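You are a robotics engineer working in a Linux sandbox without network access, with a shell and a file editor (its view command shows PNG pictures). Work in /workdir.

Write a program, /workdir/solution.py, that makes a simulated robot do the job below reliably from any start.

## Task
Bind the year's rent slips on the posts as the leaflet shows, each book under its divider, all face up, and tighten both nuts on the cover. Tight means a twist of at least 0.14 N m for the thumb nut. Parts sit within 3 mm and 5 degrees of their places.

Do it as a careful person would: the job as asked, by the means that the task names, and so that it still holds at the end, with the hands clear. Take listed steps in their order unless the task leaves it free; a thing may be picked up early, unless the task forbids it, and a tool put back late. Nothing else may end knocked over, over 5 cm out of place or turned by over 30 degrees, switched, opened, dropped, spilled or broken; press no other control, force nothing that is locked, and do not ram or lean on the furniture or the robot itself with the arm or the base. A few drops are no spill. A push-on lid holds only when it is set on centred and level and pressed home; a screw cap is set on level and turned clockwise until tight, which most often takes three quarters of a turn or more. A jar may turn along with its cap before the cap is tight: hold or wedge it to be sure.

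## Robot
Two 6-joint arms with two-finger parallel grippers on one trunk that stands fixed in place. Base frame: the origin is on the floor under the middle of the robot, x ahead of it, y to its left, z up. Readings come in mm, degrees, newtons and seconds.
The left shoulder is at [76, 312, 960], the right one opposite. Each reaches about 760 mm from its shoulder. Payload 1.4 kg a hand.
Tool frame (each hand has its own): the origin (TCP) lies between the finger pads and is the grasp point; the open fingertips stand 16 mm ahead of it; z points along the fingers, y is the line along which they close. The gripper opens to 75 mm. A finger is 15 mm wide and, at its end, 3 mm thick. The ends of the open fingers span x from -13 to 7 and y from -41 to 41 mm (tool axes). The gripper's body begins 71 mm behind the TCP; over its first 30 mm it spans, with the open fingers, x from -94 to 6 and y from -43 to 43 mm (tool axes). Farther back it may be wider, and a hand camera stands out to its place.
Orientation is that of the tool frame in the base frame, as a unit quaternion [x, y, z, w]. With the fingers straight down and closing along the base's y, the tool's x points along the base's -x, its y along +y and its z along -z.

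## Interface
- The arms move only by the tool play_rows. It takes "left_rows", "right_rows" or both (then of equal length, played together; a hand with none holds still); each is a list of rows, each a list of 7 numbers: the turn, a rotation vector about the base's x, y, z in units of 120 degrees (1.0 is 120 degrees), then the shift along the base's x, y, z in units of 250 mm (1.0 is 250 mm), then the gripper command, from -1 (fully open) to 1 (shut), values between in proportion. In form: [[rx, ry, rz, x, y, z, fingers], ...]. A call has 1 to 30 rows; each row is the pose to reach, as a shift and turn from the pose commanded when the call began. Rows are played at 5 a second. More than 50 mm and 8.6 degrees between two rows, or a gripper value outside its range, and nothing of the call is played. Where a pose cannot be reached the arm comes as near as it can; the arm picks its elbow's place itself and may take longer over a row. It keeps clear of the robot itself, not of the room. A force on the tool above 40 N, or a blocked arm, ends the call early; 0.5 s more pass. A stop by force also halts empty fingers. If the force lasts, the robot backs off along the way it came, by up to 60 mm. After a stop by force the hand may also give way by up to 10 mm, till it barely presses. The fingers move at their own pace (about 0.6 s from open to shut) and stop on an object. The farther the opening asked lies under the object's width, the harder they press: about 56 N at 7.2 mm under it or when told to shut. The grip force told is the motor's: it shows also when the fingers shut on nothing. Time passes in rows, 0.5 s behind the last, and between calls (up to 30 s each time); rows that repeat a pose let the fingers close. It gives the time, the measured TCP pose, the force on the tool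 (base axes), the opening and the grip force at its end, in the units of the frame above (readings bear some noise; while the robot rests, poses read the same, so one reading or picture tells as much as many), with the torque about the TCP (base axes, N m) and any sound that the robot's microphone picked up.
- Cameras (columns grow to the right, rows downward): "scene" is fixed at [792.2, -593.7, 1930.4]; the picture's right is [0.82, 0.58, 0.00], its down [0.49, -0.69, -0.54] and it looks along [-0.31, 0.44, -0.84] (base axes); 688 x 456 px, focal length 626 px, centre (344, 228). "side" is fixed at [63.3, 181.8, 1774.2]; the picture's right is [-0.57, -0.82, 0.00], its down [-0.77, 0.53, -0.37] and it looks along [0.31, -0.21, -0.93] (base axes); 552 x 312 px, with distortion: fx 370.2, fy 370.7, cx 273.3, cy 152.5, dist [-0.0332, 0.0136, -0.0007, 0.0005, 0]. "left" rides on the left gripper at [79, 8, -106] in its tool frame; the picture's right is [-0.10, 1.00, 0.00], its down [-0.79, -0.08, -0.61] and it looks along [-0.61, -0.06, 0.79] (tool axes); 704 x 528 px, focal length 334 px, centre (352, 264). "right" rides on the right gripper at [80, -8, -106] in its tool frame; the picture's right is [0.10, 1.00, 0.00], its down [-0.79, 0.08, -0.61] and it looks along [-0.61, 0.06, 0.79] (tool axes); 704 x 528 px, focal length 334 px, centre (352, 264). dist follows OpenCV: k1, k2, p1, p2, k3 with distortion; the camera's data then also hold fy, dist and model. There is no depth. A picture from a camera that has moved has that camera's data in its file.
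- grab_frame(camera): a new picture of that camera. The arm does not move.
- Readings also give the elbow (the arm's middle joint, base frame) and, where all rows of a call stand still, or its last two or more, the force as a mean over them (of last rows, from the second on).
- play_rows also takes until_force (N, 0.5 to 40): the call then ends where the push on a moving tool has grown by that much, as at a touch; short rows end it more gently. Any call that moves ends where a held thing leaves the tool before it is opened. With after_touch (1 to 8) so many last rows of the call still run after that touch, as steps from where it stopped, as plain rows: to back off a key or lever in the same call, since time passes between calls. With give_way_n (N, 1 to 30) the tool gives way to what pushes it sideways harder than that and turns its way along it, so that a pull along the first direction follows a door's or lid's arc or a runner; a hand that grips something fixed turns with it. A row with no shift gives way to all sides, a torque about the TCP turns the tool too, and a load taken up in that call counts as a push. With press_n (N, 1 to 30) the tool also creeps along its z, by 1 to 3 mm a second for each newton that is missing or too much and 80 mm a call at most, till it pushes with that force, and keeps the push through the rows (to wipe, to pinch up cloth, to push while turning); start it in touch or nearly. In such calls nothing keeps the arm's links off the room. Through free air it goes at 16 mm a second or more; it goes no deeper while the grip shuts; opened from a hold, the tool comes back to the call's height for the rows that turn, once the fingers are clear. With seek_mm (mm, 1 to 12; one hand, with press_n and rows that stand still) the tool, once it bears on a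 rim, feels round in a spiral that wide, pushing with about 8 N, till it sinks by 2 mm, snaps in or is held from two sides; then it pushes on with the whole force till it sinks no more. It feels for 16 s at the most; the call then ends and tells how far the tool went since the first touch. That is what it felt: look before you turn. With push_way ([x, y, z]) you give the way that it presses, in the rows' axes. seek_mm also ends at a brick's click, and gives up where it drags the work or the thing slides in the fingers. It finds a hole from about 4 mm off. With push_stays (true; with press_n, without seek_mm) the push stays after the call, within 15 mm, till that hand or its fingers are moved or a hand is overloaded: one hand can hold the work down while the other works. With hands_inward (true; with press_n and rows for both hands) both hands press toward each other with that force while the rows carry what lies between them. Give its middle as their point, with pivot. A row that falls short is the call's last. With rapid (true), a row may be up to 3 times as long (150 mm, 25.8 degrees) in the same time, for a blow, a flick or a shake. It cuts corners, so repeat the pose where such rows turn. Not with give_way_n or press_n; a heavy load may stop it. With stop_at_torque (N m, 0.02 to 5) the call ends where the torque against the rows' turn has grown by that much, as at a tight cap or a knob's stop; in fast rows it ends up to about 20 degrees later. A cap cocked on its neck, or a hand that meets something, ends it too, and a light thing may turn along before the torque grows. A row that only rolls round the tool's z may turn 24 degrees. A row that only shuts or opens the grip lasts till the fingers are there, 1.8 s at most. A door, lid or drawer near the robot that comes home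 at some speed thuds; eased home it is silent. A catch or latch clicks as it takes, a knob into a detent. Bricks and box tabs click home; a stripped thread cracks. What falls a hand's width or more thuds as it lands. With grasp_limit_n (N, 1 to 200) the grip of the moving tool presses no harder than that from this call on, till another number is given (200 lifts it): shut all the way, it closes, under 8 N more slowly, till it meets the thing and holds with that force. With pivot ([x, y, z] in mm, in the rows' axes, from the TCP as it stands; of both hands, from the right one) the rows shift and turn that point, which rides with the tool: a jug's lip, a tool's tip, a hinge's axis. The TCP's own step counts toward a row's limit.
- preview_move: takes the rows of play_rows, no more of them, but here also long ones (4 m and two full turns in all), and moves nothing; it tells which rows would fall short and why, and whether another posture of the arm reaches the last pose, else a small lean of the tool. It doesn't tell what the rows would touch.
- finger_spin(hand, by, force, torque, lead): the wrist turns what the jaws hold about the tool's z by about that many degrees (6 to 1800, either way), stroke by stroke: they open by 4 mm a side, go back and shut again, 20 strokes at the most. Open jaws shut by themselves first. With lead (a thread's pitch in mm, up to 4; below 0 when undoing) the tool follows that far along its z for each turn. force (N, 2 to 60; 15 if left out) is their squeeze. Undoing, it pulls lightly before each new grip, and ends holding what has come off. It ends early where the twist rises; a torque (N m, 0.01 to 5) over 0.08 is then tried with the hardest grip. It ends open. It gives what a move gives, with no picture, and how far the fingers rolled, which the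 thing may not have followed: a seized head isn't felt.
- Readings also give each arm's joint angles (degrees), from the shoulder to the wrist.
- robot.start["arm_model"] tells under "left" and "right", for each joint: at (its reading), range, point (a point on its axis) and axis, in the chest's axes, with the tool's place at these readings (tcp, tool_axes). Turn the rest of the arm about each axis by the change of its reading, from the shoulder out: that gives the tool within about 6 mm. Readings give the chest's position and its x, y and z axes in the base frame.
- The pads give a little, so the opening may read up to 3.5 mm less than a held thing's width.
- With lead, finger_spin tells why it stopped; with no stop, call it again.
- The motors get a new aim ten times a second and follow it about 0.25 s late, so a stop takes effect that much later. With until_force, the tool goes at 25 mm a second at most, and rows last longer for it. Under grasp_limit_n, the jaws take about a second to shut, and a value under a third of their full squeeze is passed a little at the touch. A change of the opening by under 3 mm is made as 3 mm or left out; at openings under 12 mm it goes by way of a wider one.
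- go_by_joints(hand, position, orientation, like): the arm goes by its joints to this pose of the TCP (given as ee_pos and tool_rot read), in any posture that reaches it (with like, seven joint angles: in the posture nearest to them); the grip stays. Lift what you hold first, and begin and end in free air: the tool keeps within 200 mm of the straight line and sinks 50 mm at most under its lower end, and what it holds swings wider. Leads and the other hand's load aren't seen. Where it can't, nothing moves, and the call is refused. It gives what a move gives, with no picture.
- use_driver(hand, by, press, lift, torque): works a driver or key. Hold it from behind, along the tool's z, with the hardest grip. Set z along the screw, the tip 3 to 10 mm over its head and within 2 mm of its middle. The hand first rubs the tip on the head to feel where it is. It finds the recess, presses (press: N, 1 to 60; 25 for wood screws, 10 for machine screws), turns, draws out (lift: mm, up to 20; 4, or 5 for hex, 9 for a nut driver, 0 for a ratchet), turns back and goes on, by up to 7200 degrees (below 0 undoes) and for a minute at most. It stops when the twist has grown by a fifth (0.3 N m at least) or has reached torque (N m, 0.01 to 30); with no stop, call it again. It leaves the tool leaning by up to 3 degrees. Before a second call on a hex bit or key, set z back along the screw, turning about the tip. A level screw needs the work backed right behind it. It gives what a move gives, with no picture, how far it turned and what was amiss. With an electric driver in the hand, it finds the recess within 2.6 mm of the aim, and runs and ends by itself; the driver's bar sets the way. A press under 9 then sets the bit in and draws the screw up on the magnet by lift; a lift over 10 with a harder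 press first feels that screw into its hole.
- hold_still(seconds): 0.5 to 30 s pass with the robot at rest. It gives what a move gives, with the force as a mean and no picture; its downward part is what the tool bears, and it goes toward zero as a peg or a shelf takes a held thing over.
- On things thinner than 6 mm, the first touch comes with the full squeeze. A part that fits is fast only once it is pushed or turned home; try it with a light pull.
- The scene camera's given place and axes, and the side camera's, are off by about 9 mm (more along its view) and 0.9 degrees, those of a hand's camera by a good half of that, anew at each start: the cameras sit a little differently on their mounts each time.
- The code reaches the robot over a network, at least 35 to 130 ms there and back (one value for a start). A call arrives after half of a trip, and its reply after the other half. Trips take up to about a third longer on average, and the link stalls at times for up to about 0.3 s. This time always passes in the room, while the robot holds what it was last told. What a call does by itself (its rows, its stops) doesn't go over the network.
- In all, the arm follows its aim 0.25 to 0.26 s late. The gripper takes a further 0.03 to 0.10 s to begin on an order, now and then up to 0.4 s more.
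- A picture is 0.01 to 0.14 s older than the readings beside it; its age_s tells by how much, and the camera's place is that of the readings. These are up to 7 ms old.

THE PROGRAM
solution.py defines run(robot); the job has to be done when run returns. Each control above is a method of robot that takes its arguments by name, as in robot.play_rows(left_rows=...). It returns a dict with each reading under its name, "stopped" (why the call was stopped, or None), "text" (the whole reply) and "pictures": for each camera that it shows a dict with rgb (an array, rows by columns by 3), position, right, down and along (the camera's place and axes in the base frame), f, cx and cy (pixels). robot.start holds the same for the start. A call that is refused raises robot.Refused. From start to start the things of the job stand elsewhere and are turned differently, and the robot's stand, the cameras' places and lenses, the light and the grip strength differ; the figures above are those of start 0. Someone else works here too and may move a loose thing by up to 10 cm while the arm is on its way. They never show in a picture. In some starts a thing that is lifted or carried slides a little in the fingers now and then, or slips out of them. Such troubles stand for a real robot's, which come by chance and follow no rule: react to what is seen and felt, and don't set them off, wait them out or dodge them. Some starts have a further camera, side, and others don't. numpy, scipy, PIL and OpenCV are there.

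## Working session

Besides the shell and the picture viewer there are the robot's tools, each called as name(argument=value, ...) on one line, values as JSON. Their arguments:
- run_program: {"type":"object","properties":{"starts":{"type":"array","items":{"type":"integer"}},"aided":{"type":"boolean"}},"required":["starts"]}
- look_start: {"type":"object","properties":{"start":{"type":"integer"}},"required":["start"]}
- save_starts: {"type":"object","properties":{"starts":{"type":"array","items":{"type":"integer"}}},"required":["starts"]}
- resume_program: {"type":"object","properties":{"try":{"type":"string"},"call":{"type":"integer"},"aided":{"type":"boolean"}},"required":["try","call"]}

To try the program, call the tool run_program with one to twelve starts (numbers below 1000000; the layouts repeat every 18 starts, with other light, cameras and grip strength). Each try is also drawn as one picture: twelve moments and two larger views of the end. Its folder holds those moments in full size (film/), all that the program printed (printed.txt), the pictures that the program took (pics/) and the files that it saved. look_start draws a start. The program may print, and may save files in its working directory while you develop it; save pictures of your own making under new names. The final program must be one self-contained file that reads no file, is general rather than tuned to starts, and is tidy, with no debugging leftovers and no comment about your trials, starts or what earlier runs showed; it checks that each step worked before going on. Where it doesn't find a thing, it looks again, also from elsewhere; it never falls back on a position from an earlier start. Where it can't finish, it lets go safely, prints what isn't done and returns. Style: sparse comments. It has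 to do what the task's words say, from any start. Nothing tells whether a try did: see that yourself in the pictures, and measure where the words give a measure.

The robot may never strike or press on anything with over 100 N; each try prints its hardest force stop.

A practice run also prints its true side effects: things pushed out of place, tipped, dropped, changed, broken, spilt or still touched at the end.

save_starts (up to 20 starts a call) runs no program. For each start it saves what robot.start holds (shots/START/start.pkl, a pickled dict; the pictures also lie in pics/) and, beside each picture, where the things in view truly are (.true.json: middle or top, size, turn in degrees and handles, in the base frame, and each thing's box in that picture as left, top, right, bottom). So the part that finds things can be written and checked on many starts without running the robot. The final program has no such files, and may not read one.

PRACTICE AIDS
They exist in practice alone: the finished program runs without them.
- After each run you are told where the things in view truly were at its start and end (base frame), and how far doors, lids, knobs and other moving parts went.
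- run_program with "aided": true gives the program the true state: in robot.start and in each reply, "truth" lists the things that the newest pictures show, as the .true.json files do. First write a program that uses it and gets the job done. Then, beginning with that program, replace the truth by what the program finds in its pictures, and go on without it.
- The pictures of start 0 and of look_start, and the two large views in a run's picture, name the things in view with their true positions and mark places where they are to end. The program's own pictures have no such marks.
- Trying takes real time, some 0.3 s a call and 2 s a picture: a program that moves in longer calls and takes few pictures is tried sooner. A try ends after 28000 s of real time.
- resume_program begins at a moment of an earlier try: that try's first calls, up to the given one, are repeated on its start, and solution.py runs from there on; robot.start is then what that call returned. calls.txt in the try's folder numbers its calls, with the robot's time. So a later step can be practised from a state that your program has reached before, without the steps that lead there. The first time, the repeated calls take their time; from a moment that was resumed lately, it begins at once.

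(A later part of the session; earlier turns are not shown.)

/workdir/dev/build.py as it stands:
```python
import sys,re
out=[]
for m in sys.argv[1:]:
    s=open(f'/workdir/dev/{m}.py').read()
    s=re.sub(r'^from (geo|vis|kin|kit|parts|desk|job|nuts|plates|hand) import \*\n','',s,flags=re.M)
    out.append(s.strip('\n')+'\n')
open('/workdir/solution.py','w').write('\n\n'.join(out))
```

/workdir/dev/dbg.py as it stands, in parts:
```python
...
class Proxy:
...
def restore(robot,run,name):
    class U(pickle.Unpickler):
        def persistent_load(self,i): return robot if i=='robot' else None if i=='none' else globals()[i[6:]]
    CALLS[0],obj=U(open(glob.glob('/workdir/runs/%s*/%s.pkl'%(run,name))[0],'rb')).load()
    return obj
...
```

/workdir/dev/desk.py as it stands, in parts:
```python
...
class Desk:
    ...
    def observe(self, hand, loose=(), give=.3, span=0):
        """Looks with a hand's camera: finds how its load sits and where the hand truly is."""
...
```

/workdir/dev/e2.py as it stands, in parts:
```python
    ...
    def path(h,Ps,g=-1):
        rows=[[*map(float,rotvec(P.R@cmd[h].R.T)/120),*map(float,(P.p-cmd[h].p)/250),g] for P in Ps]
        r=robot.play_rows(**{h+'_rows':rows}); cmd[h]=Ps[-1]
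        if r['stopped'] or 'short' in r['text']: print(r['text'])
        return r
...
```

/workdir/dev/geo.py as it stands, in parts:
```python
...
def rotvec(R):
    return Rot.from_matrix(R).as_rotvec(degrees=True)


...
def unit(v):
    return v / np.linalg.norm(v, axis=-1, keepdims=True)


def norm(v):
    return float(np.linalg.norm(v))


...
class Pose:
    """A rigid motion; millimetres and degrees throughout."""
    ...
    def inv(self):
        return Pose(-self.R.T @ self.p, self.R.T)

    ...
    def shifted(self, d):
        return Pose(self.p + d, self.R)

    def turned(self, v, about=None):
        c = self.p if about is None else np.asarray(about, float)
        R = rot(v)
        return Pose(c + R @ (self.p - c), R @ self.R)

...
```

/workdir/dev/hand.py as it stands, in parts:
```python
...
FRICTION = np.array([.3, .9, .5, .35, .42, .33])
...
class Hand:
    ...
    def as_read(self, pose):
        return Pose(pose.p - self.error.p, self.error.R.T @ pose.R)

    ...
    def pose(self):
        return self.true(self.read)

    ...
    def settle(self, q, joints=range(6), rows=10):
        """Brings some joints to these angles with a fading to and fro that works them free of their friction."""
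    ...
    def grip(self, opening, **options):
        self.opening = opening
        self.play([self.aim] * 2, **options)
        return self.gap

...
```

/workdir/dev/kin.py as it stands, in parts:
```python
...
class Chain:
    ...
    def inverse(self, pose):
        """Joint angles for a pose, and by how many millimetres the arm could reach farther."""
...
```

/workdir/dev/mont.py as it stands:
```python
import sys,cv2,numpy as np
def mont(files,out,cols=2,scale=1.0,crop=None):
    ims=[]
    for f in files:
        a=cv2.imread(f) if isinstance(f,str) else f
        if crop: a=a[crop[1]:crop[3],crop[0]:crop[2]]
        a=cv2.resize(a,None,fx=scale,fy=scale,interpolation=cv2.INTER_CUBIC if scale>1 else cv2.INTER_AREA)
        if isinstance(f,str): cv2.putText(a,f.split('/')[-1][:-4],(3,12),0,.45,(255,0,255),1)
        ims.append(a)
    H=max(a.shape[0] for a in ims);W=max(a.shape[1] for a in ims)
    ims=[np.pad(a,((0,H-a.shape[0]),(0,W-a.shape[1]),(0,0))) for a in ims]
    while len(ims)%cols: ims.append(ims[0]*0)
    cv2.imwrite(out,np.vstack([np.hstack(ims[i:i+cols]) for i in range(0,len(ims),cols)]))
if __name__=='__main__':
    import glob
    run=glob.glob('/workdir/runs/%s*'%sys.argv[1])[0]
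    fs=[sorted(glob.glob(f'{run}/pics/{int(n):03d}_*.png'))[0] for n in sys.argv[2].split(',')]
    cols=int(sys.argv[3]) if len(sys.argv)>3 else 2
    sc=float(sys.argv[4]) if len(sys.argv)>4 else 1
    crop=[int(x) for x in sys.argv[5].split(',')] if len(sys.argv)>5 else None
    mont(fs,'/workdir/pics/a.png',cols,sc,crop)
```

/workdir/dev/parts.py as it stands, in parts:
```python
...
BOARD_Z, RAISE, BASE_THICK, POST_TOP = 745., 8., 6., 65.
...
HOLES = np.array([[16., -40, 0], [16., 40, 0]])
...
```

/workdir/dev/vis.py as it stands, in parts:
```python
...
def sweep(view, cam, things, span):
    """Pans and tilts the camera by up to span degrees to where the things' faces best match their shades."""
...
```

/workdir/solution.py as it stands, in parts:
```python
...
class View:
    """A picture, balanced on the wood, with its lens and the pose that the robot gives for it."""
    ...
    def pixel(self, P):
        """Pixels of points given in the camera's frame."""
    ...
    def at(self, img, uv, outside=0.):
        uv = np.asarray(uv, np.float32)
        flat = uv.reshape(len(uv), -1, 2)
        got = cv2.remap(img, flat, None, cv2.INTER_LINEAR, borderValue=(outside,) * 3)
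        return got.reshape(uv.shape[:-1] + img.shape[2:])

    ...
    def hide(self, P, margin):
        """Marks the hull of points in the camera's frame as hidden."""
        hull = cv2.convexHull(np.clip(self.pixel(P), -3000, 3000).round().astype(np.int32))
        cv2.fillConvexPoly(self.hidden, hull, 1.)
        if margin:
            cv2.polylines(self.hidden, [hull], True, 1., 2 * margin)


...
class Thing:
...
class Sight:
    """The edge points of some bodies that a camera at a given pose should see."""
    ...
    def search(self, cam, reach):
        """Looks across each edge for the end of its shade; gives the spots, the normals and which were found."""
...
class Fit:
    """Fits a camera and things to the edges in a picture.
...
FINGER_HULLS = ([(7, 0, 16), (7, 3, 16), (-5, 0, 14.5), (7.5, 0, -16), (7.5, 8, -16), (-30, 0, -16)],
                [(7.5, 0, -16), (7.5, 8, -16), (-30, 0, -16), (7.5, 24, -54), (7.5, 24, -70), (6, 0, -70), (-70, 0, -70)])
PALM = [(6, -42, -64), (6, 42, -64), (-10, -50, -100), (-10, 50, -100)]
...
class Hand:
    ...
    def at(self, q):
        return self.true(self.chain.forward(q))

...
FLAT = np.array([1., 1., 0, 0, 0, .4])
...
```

```bash
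cd /workdir; cat > dev/e4.py <<'E'
def run(robot):
    robot=Proxy(robot); QUIET[0]=True
    d,h,plate,g=restore(robot,'008','above'); B=d.binder.pose
    np.set_printoptions(precision=1)
    top=lambda z,x=0,y=0:B@Pose([x,y,POST_TOP-BASE_THICK+plate.thick+z])
    T=[time.time()]
    def where(tag):
        t1=time.time(); d.observe(h); P=top(0).inv@h.pose@h.held; e=P(HOLES)-HOLES; t2=time.time()
        print('%-6s'%tag,CALLS[0],e.ravel(),rotvec(P.R),'F',np.array(h.reply[h.name+'_wrist_force']),'held',rotvec(h.held.R@HELD0[0].T),'%.1f %.1f'%(t1-T[0],t2-t1)); T[0]=t2; return e,P
    HELD0[0]=g.inv.R
    h.grip(10,grasp_limit_n=40)
    G=h.as_read(top(0)@h.held.inv)
    def Q(z,off=(0,0)): return h.chain.inverse(G.shifted([*off,z]))[0]
    s=np.where(Q(-5)>=Q(5)-.02,1,-1); lead=s*FRICTION; print(Q(-5)-Q(5))
    def descend(zs,off=(0,0),pre=[]): h.run(pre+[Q(z,off)+lead for z in zs])
    def fix(P,z,gain):
        nonlocal G
        m=P(HOLES).mean(0)-HOLES.mean(0)-[0,0,z]
        G=G.turned(-gain*rotvec(P.R),h.as_read(h.pose@h.held).p-[0,0,z]).shifted(-gain*m*[1,1,.5])
    z=30
    for trial in range(3):
        ok=False
        for k in range(7):
            descend([20,17,14,12,10,8,6.5,5],pre=[Q(max(z,16)),Q(22)-lead-.6*s,Q(22)-lead-.6*s,Q(22)]); e,P=where('hover'); z=5
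            if np.linalg.norm(e[:,:2],axis=1).max()<1.:
                descend(np.linspace(e[:,2].mean()*0+4,-6,7)); e,P=where('in')
                if e[:,2].max()<-1.5: ok=True; break
                descend([0,5,10])
            fix(P,5 if e[:,2].min()>1.5 else e[:,2].mean(),1 if k==trial==0 else .7)
        if not ok: return
        for zz in(-11,-16,-21):
            descend(np.linspace(zz+4,zz,4)); e,P=where('to%d'%zz)
        for k in range(6):
            if e[:,2].max()<-15: break
            v=-unit(e[:,:2].mean(0))*(3+k)
            descend([-18]*4,v); e,P=where('sweep')
        if e[:,2].max()<-15:
            for zz in(-30,-40): descend(np.linspace(zz+8,zz,5)); e,P=where('to%d'%zz)
            if trial==0:
                for x,y in((6,0),(-6,0),(0,6),(0,-6)): h.settle(Q(-40,(x,y))); where('%d,%d'%(x,y))
                h.settle(Q(-40))
        h.run([Q(zz)-lead*[0,1,1,1,0,0]+lead*[1,0,0,0,1,1] for zz in np.linspace(e[:,2].mean(),16,14)]); e,P=where('out')
        if e[:,2].min()<5: return
E
python3 dev/build.py geo kin vis parts hand desk dbg e4
```

```text
(no output)
```

resume_program(try="008_start6", call=17)

```text
start 6: the program ran to its end; ended at 100 s after 62 calls; force stops 0; side effects: rent book0 is still touched; picture: runs/011_start6/film.png
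truly, at the start (base frame, mm): yellow slip book middle [537.0, 175.0, 757.0], turned -88.0 degrees; yellow divider middle [321.0, -300.0, 754.0], turned -91.0 degrees; green slip book middle [321.0, 19.0, 757.0], turned -92.0 degrees; green divider middle [537.0, -300.0, 754.0], turned -88.0 degrees; blue slip book middle [321.0, -139.0, 757.0], turned -89.0 degrees; blue divider middle [429.0, 170.0, 754.0], turned -92.0 degrees; red slip book middle [429.0, -295.0, 757.0], turned -91.0 degrees; red divider middle [321.0, 170.0, 754.0], turned -89.0 degrees; binder cover middle [541.0, 10.0, 755.0], turned -90.0 degrees; thumb nut middle [377.0, -112.0, 751.0], turned -21.0 degrees; thumb nut middle [560.0, -121.0, 751.0], turned -173.0 degrees; post binder middle [437.0, -60.0, 777.0], turned -90.0 degrees; binder work board middle [429.0, -60.0, 741.0], turned -90.0 degrees
truly, at the end (base frame, mm): yellow slip book middle [438.0, -61.0, 827.0], turned -90.0 degrees; yellow divider middle [321.0, -300.0, 754.0], turned -91.0 degrees; green slip book middle [321.0, 19.0, 757.0], turned -92.0 degrees; green divider middle [537.0, -300.0, 754.0], turned -88.0 degrees; blue slip book middle [321.0, -139.0, 757.0], turned -89.0 degrees; blue divider middle [429.0, 170.0, 754.0], turned -92.0 degrees; red slip book middle [429.0, -295.0, 757.0], turned -91.0 degrees; red divider middle [321.0, 170.0, 754.0], turned -89.0 degrees; binder cover middle [541.0, 10.0, 755.0], turned -90.0 degrees; thumb nut middle [377.0, -112.0, 751.0], turned -21.0 degrees; thumb nut middle [560.0, -121.0, 751.0], turned -173.0 degrees; post binder middle [437.0, -61.0, 777.0], turned -90.0 degrees; binder work board middle [429.0, -60.0, 741.0], turned -90.0 degrees; rent binder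 leaflet middle [741.0, 21.0, 863.0], turned -99.0 degrees
] F [ 3.3 -2.9  1.5] held [-0.4 -0.   0.1] 1.9 2.2
6,0    36 [  0.5   0.2 -41.8   0.5   0.2 -41.9] [-0.1  0.3  0. ] F [-6.3  4.5 -0.2] held [-0.4 -0.1  0.1] 5.5 1.3
-6,0   38 [ -0.9   0.7 -43.   -1.    0.7 -44. ] [-0.7 -1.1  0. ] F [ 3.4 -1.9 -1. ] held [-0.4 -0.1  0.1] 5.4 0.9
0,6    40 [ -0.5   1.4 -36.1   0.3   1.4 -37.5] [-1.  -0.9 -0.6] F [ 3.8 -3.1 -0.2] held [-0.4 -0.1  0.1] 6.2 2.3
0,-6   42 [  0.6   0.2 -38.1   0.2   0.2 -37.6] [ 0.4 -0.2  0.3] F [-2.2  2.   0.3] held [-0.4  0.   0.2] 6.2 2.7
out    45 [ 2.1 -2.1 13.3  2.1 -2.1 13.2] [-0.  -0.6 -0. ] F [ 0.1  1.1 -1.9] held [-0.4 -0.   0.1] 11.0 0.9
hover  47 [ 2.4 -1.1  8.2  2.4 -1.1  7.2] [-0.7 -0.7  0. ] F [ 0.9 -0.3  0.7] held [-0.3 -0.   0.1] 3.6 1.2
hover  49 [ 0.8 -0.   6.3  0.7 -0.   6.2] [-0.1 -0.3  0. ] F [ 5.  -4.7  0. ] held [-0.3 -0.   0.1] 3.5 3.1
in     51 [ 0.5  0.2 -4.   0.5  0.2 -4.1] [-0.1 -0.3  0. ] F [-0.4  0.   1.5] held [-0.3 -0.   0.1] 2.5 1.2
to-11  53 [ 0.5  0.1 -7.5  0.5  0.1 -7.7] [-0.2 -0.2  0. ] F [ 0.5  0.5  2.1] held [-0.3 -0.   0.1] 3.1 3.4
to-16  55 [  0.3   0.4 -14.1   0.2   0.4 -14.5] [-0.3 -0.3  0.1] F [ 1.   0.5  1.8] held [-0.3 -0.1  0.1] 2.4 0.9
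to-21  57 [ -0.1   0.8 -20.2  -0.2   0.8 -20.3] [-0.1 -0.2  0.1] F [-5.3  4.9  1. ] held [-0.3  0.   0.1] 1.7 0.9
to-30  59 [  0.2   0.4 -28.4   0.1   0.4 -28.6] [-0.2 -0.3  0. ] F [ 0.3  0.5  0.8] held [-0.4  0.   0.2] 2.0 1.0
to-40  61 [  0.6   0.2 -37.3   0.6   0.2 -37.6] [-0.2 -0.4  0. ] F [ 0.6  2.3  1.2] held [-0.4  0.   0.2] 2.2 2.6
out    63 [ 0.6 -0.9 17.3  0.6 -0.9 17. ] [-0.2 -0.5  0. ] F [-2.6  2.9 -2.6] held [-0.3 -0.   0.1] 4.5 1.2
hover  65 [-0.8  0.   5.  -0.8  0.   5.2] [ 0.1  0.  -0. ] F [-0.2  0.4  0.2] held [-0.4  0.   0.2] 3.4 1.8
in     67 [-0.2 -0.  -4.  -0.2 -0.  -4.1] [-0.1 -0.1  0. ] F [ 1.1  0.7  1.1] held [-0.3 -0.1  0.1] 2.8 1.2
to-11  69 [-0.  -0.1 -7.5 -0.  -0.1 -7.7] [-0.1 -0.1  0. ] F [ 0.7  0.5  1.3] held [-0.3 -0.1  0.1] 3.1 1.0
to-16  71 [ -0.4   0.7 -15.3  -0.4   0.7 -15.4] [-0.1 -0.1  0. ] F [-4.7  4.9  0.8] held [-0.3 -0.1  0.1] 2.4 0.9
to-21  73 [ -0.3   0.6 -19.6  -0.3   0.6 -19.7] [-0.1 -0.2 -0. ] F [ 0.6 -0.7  0.8] held [-0.3 -0.1  0.1] 1.7 0.9
to-30  75 [ -0.4   0.8 -28.6  -0.4   0.8 -28.7] [-0.1 -0.2 -0. ] F [ 5.3 -4.   1.2] held [-0.3 -0.   0.2] 2.0 1.2
to-40  77 [  0.4   0.2 -37.1   0.5   0.2 -37.3] [-0.2 -0.3 -0. ] F [ 0.3  0.4  0.8] held [-0.3 -0.   0.2] 2.5 0.9
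out    79 [ 0.4 -0.2 13.5  0.4 -0.2 13.7] [ 0.1 -0.1 -0. ] F [-0.4 -0.1 -1.9] held [-0.3 -0.1  0.2] 4.5 1.2
```

```bash
cd /workdir; cat runs/011*/printed.txt | head -n -22
```

```text
[ 0.   0.   2.2 -2.2  0.   0. ]
hover  20 [-1.2  0.4  0.5 -0.9  0.4  1. ] [ 0.4  0.4 -0.2] F [ 2.5 -1.1  0.6] held [-0.3 -0.1  0.1] 4.6 2.9
hover  22 [ 0.4  0.3  3.4  0.2  0.3  3.2] [-0.2 -0.2  0.1] F [ 1.1 -0.7  0.5] held [-0.3 -0.1  0.1] 3.9 3.4
in     24 [-0.3  0.9 -9.  -0.5  0.9 -9.2] [-0.1 -0.1  0.1] F [ 1.7 -0.5  1. ] held [-0.3 -0.1  0.1] 2.4 2.6
to-11  26 [ -0.1   0.7 -12.8  -0.3   0.7 -13.1] [-0.2 -0.2  0.1] F [ 0.9  0.   1. ] held [-0.3 -0.1  0.1] 1.6 2.7
to-16  28 [ -0.    0.6 -16.7  -0.2   0.6 -17. ] [-0.2 -0.2  0.1] F [-1.3  1.4  1.3] held [-0.3 -0.1  0.1] 1.7 3.5
to-21  30 [ -0.2   0.9 -22.5  -0.4   0.9 -22.6] [-0.1 -0.2  0.1] F [ 0.1  0.6  0.6] held [-0.4 -0.   0.1] 1.7 1.2
to-30  32 [ -0.3   0.9 -31.1  -0.4   0.9 -31.2] [-0.1 -0.1  0.1] F [-0.3  1.   1.2] held [-0.3  0.   0.1] 1.9 1.1
to-40  34 [ -0.1   0.9 -40.6  -0.2   0.9 -40.9] [-0.2 -0.3  0.1] F [ 3.3 -2.9  1.5] held [-0.4 -0.   0.1] 1.9 2.2
```

```bash
cd /workdir; cat > dev/ld.py <<'E'
import sys; sys.path.insert(0,'/workdir/dev')
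import importlib,glob,pickle,json,os
import solution as S
from solution import *
sys.path.insert(0,'/workdir')
def load(f):
    p=json.load(open(f[:-4]+'.json'));p['rgb']=cv2.imread(f)[...,::-1];return p
def state(f):
    class U(pickle.Unpickler):
        def persistent_load(self,i): return None if i in('robot','none') else getattr(S,i[6:])
    return U(open(f,'rb')).load()[1]
def shots(run):
    run=glob.glob('/workdir/runs/%s*'%run)[0]
    st=sorted(glob.glob(run+'/state*.pkl')); pics=[p for p in sorted(glob.glob(run+'/pics/*.png')) if not os.path.basename(p).startswith('000') and p[-8:] in('left.png','ight.png')]
    return list(zip(st,pics[-len(st):]))
def draw(view,fits,scale=1):
    im=np.clip(view.img,0,255).astype('u1')[...,::-1].copy()
    im=cv2.resize(im,None,fx=scale,fy=scale,interpolation=cv2.INTER_CUBIC)
    for f in fits:
      if f is not None and len(f.points):
        for (u,v),g in zip((view.pixel(f.cam.inv(f.points))+.5)*scale-.5,f.good): cv2.circle(im,(int(u*8),int(v*8)),8,(255,255,0) if g else (255,0,255),-1,cv2.LINE_AA,3)
    return im
def flat(view,cam,pose,x0,x1,y0,y1,k=8):
    i,j=np.indices((int((x1-x0)*k),int((y1-y0)*k)))
    P=np.dstack([x1-(i+.5)/k,y1-(j+.5)/k,0*i]); return np.clip(view.at(view.img,view.pixel(cam.inv(pose(P)))),0,255).astype('u1')[...,::-1].copy()
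np.set_printoptions(precision=2,suppress=True,linewidth=200,sign=' ')
E
cat > dev/t12.py <<'E'
import sys; sys.path.insert(0,'/workdir')
sys.path.insert(0,'/workdir/dev')
from ld import *
from collections import defaultdict
acc=defaultdict(list)
def resid(view,cam,things,poses,tag,blockers=()):
    s=Sight(view,cam,[t.body for t in things],poses,blockers); spot,n,found=s.search(cam,4)
    uv=view.pixel(cam.inv(s.P)); k=((view.pixel(cam.inv(s.P+.1*s.N))-uv)*n).sum(1)*10; m=((spot-uv)*n).sum(1)/k
    for i,(t,p) in enumerate(zip(things,poses)):
        L=p.inv(s.P);N=s.N@p.R
        for j in np.where((s.owner==i)&found&(k>1.))[0]:
            a=np.abs(N[j]).argmax()
            if abs(N[j,a])>.99: acc[tag,t.name.split()[-1],'xy'[a],round(L[j,a],1),round(L[j,2])].append(m[j]*N[j,a])
for run in('008','011'):
  for f,p in shots(run)[::1 if run=='008' else 3]:
    d=state(f);h=d.hands[0];v=View(load(p)); to=h.mount.inv
    for side in(-1,1):
        for hull in FINGER_HULLS: v.hide(to((np.array(hull)+[0,h.gap/2,0])*[1,side,1]),4)
    v.hide(to(PALM),4); bl=[]
    if h.load: resid(v,h.camera,[h.load],[h.pose@h.held],'held'); bl=[Thing('',h.load.body,h.pose@h.held)]
    fit=Fit(v,h.camera,d.marks,2*FLAT,(3,3,3,1,1,1),bl,(3,2))
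    resid(v,fit.cam,d.marks,[fit.poses[t] for t in d.marks],'',bl)
for k in sorted(acc):
    if len(acc[k])>12: print(k[0],k[1],k[2],float(k[3]),k[4],len(acc[k]),'%.2f  sd %.2f'%(np.median(acc[k]),np.std(acc[k])))
from mont import mont
f,p=shots('011')[1];d=state(f);h=d.hands[0];v=View(load(p));im=flat(v,h.camera,h.pose@h.held,-30,30,-66,66)
for c in HOLES: cv2.circle(im,(int((66-c[1])*8),int((30-c[0])*8)),28,(255,0,255),1)
cv2.imwrite('/workdir/pics/a.png',im)
E
python3 dev/t12.py
```

```text
 binder x -29.0 -6 76 -0.15  sd 0.24
 binder x -29.0 0 86 -0.12  sd 0.32
 binder x 8.7 0 105 0.06  sd 0.10
 binder x 23.0 0 76 0.15  sd 0.84
 binder x 29.0 0 142 -0.05  sd 0.72
 binder y 55.0 0 32 0.30  sd 0.19
 binder y 65.0 -6 188 -0.06  sd 0.40
 board x -160.0 0 217 -0.01  sd 0.07
 board x 160.0 0 452 -0.01  sd 0.20
 book x -27.0 0 625 0.31  sd 0.28
 book x -22.3 0 571 -0.25  sd 0.18
 book x 4.3 0 783 -0.02  sd 0.14
 book x 27.0 -8 600 -0.05  sd 1.00
 book x 27.0 0 242 0.04  sd 0.09
 book y -63.0 0 234 0.06  sd 0.07
 book y -56.3 0 112 -0.16  sd 0.09
 book y 56.3 0 128 -0.71  sd 0.30
 book y 63.0 0 269 0.10  sd 0.21
 cover x -27.0 -5 283 0.02  sd 0.55
 cover x -27.0 0 130 0.11  sd 0.07
 cover x -19.0 0 234 -0.13  sd 0.12
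 cover x 3.0 0 223 0.48  sd 0.07
 cover x 27.0 0 352 -0.08  sd 0.12
 cover y -63.0 0 234 0.07  sd 0.07
 cover y -35.0 0 91 -0.16  sd 0.11
 cover y 35.0 0 14 0.17  sd 0.01
 divider x -27.0 0 143 0.02  sd 0.04
 divider x 27.0 -3 203 -0.21  sd 0.87
 divider y 63.0 -3 52 -0.01  sd 0.37
held book x -27.0 0 330 0.05  sd 0.14
held book x -22.3 0 324 0.04  sd 0.03
held book x 4.3 0 442 -0.09  sd 0.04
held book x 27.0 0 302 0.05  sd 0.08
held book y 56.3 0 96 -0.93  sd 0.03
held book y 63.0 0 216 0.00  sd 0.06
```

View /workdir/pics/a.png

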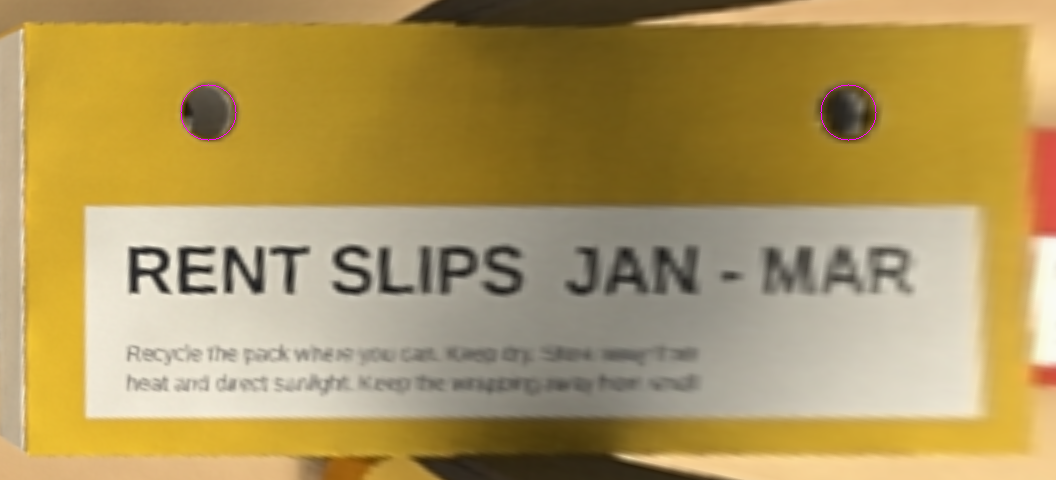

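```bash
cd /workdir; cat > dev/t13.py <<'E'
import sys; sys.path.insert(0,'/workdir')
sys.path.insert(0,'/workdir/dev')
from ld import *
from mont import mont
f,p=shots('008')[1];d=state(f);B=d.binder.pose
def prep(p,h,marks):
    v=View(load(p)); to=h.mount.inv
    for side in(-1,1):
        for hull in FINGER_HULLS: v.hide(to((np.array(hull)+[0,75/2,0])*[1,side,1]),10)
    v.hide(to(PALM),10)
    cam=sweep(v,v.given.shifted([7,7,0]),marks,8)
    return v,Fit(v,cam,marks,.1*FLAT,(15,15,10,4,4,4),reaches=(24,14,7,3,2))
ims=[]
marks=[t for t in d.marks if t is not d.binder]
for p,h in(('runs/004_start6/pics/005_left.png',0),('runs/004_start6/pics/017_left.png',0),('runs/004_start6/pics/065_right.png',1),('runs/004_start6/pics/084_right.png',1)):
    v,fit=prep(p,d.hands[h],marks); print(fit.count,fit.share,fit.doubt,B.inv(fit.cam.p))
    im=flat(v,fit.cam,B,-34,34,-72,72,7)
    px=lambda x,y:(int(round((72-y)*7-.5)),int(round((34-x)*7-.5)))
    for x0,x1,y0,y1 in((-29,29,-65,65),(8.7,23,-55,55)): cv2.rectangle(im,px(x0,y0),px(x1,y1),(255,0,255),1)
    tips=[]
    for c in HOLES:
        t=flat(v,fit.cam,B@Pose(c+[0,0,59]),-7,7,-7,7,17); cv2.circle(t,(119,119),30,(255,0,255),1); tips.append(t)
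    ims.append(np.hstack([im,np.vstack(tips[::-1])]))
mont(ims,'pics/a.png',1,.85)
E
python3 dev/t13.py
```

```text
672 0.9167803547066848 [ 0.19  0.1   0.08  0.03  0.05  0.02] [-31.55 103.23 247.76]
606 0.9280245022970903 [ 0.12  0.09  0.06  0.03  0.04  0.02] [-36.42 108.2  190.03]
715 0.9383202099737533 [ 0.16  0.1   0.07  0.03  0.04  0.02] [  11.86 -116.33  213.25]
606 0.9439252336448598 [ 0.12  0.08  0.05  0.02  0.03  0.02] [   8.76 -106.41  171.58]
```

View /workdir/pics/a.png

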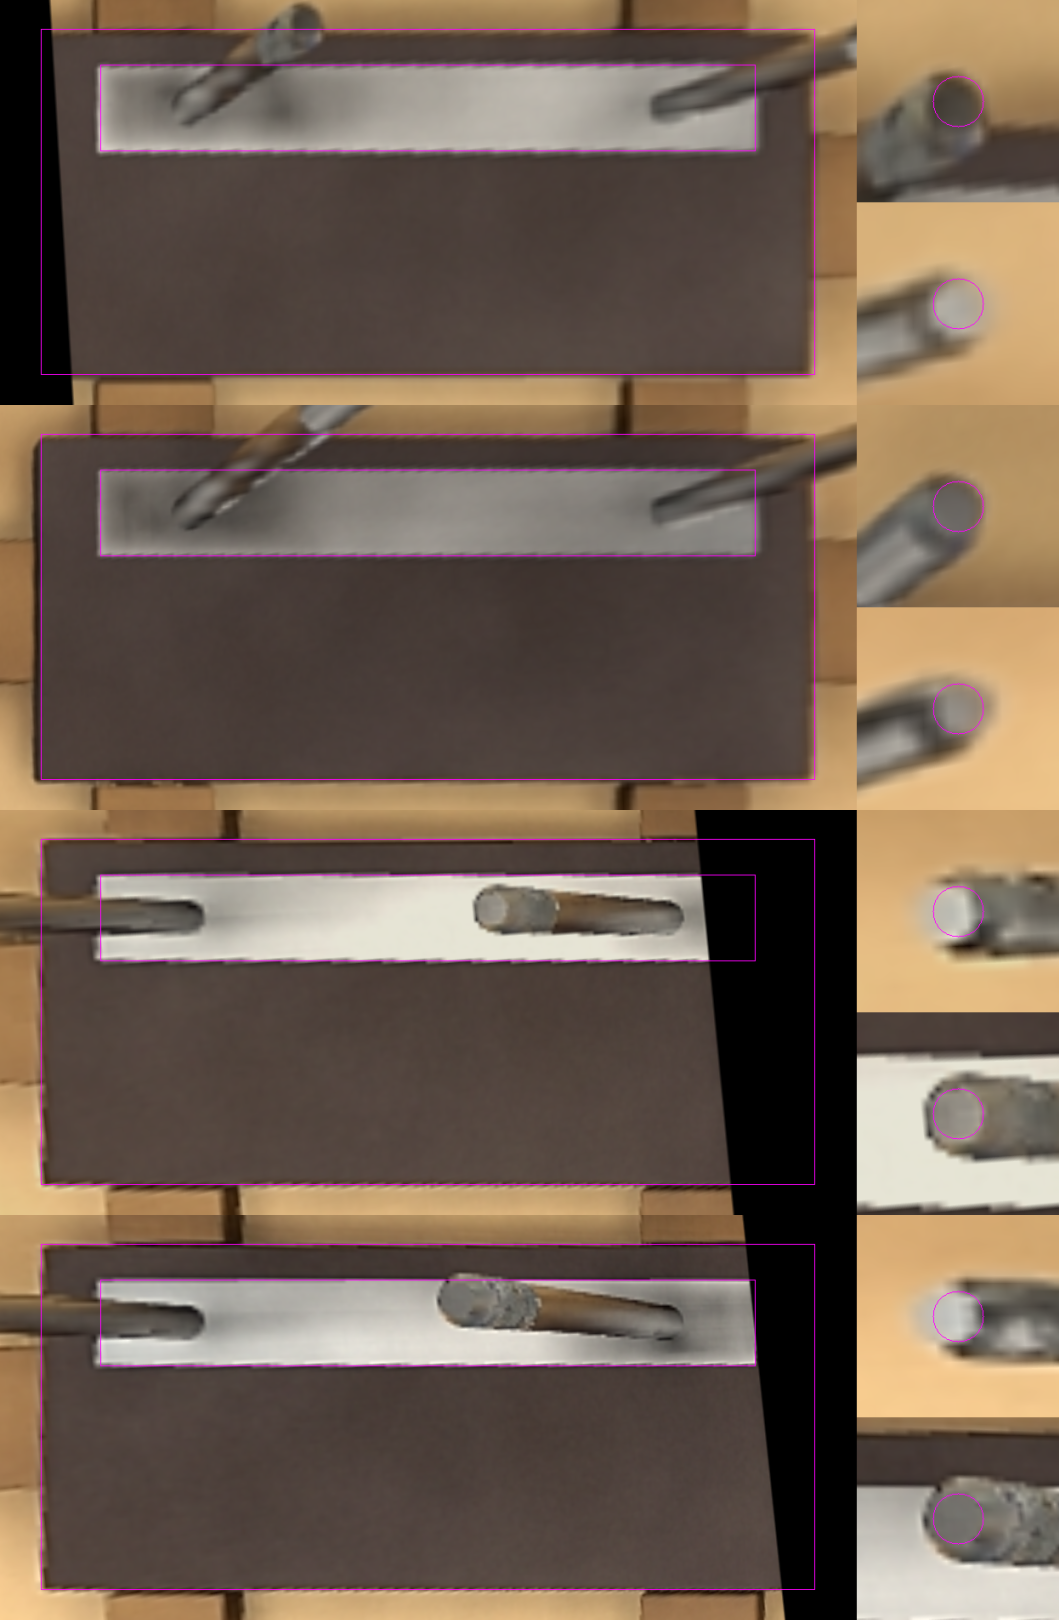

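```bash
cd /workdir; cat > dev/t13.py <<'E'
import sys; sys.path.insert(0,'/workdir')
sys.path.insert(0,'/workdir/dev')
from ld import *
from mont import mont
f,p=shots('008')[1];d=state(f);B=d.binder.pose
def prep(p,h,marks,gap=75):
    v=View(load(p)); to=h.mount.inv
    for side in(-1,1):
        for hull in FINGER_HULLS: v.hide(to((np.array(hull)+[0,gap/2,0])*[1,side,1]),10)
    v.hide(to(PALM),10)
    cam=sweep(v,v.given.shifted([7,7,0]),marks,8)
    return v,Fit(v,cam,marks,.1*FLAT,(15,15,10,4,4,4),reaches=(24,14,7,3,2))
ims=[]
marks=[t for t in d.marks if t.name not in('yellow book','yellow divider','binder')]
fs=sorted(glob.glob('runs/007_start6/pics/*_right.png'))
for p,pl in((fs[-1],1),(fs[-2],1),(fs[1],0)):
    v,fit=prep(p,d.hands[1],marks); P=d.plates[pl].pose; P=Pose([*P.p[:2],753],B.R); print(fit.count,fit.share,P.inv(fit.cam.p),B.inv(P.p))
    im=flat(v,fit.cam,P,-34,34,-72,72,7)
    px=lambda x,y:(int(round((72-y)*7-.5)),int(round((34-x)*7-.5)))
    for y in(-55,55): cv2.rectangle(im,px(-22,y-4),px(22,y+4),(255,0,255),1)
    ims.append(im)
    hsv=cv2.cvtColor(im[...,::-1].astype('f4')/255,cv2.COLOR_RGB2HSV); print([hsv[px(0,y)[1],px(0,y)[0]] for y in(-55,0,55)])
mont(ims,'pics/a.png',1,.85)
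E
python3 dev/t13.py
```

```text
441 0.7974683544303798 [-98.83 -19.99 134.23] [-116.49 -237.11    2.  ]
[array([ 33.33,   0.51,   0.63], dtype=float32), array([ 35.86,   0.43,   0.78], dtype=float32), array([ 30.79,   0.56,   0.53], dtype=float32)]
540 0.972972972972973 [ -2.23   2.89 202.63] [-116.49 -237.11    2.  ]
[array([ 0.,  0.,  0.], dtype=float32), array([ 35.33,   0.42,   0.85], dtype=float32), array([ 31.08,   0.53,   0.62], dtype=float32)]
583 0.9433656957928802 [ -87.34 -309.06  271.87] [ 100.98  234.03    2.  ]
[array([ 30.  ,   0.22,   0.22], dtype=float32), array([ 21.82,   0.2 ,   0.22], dtype=float32), array([ 30.  ,   0.31,   0.2 ], dtype=float32)]
```

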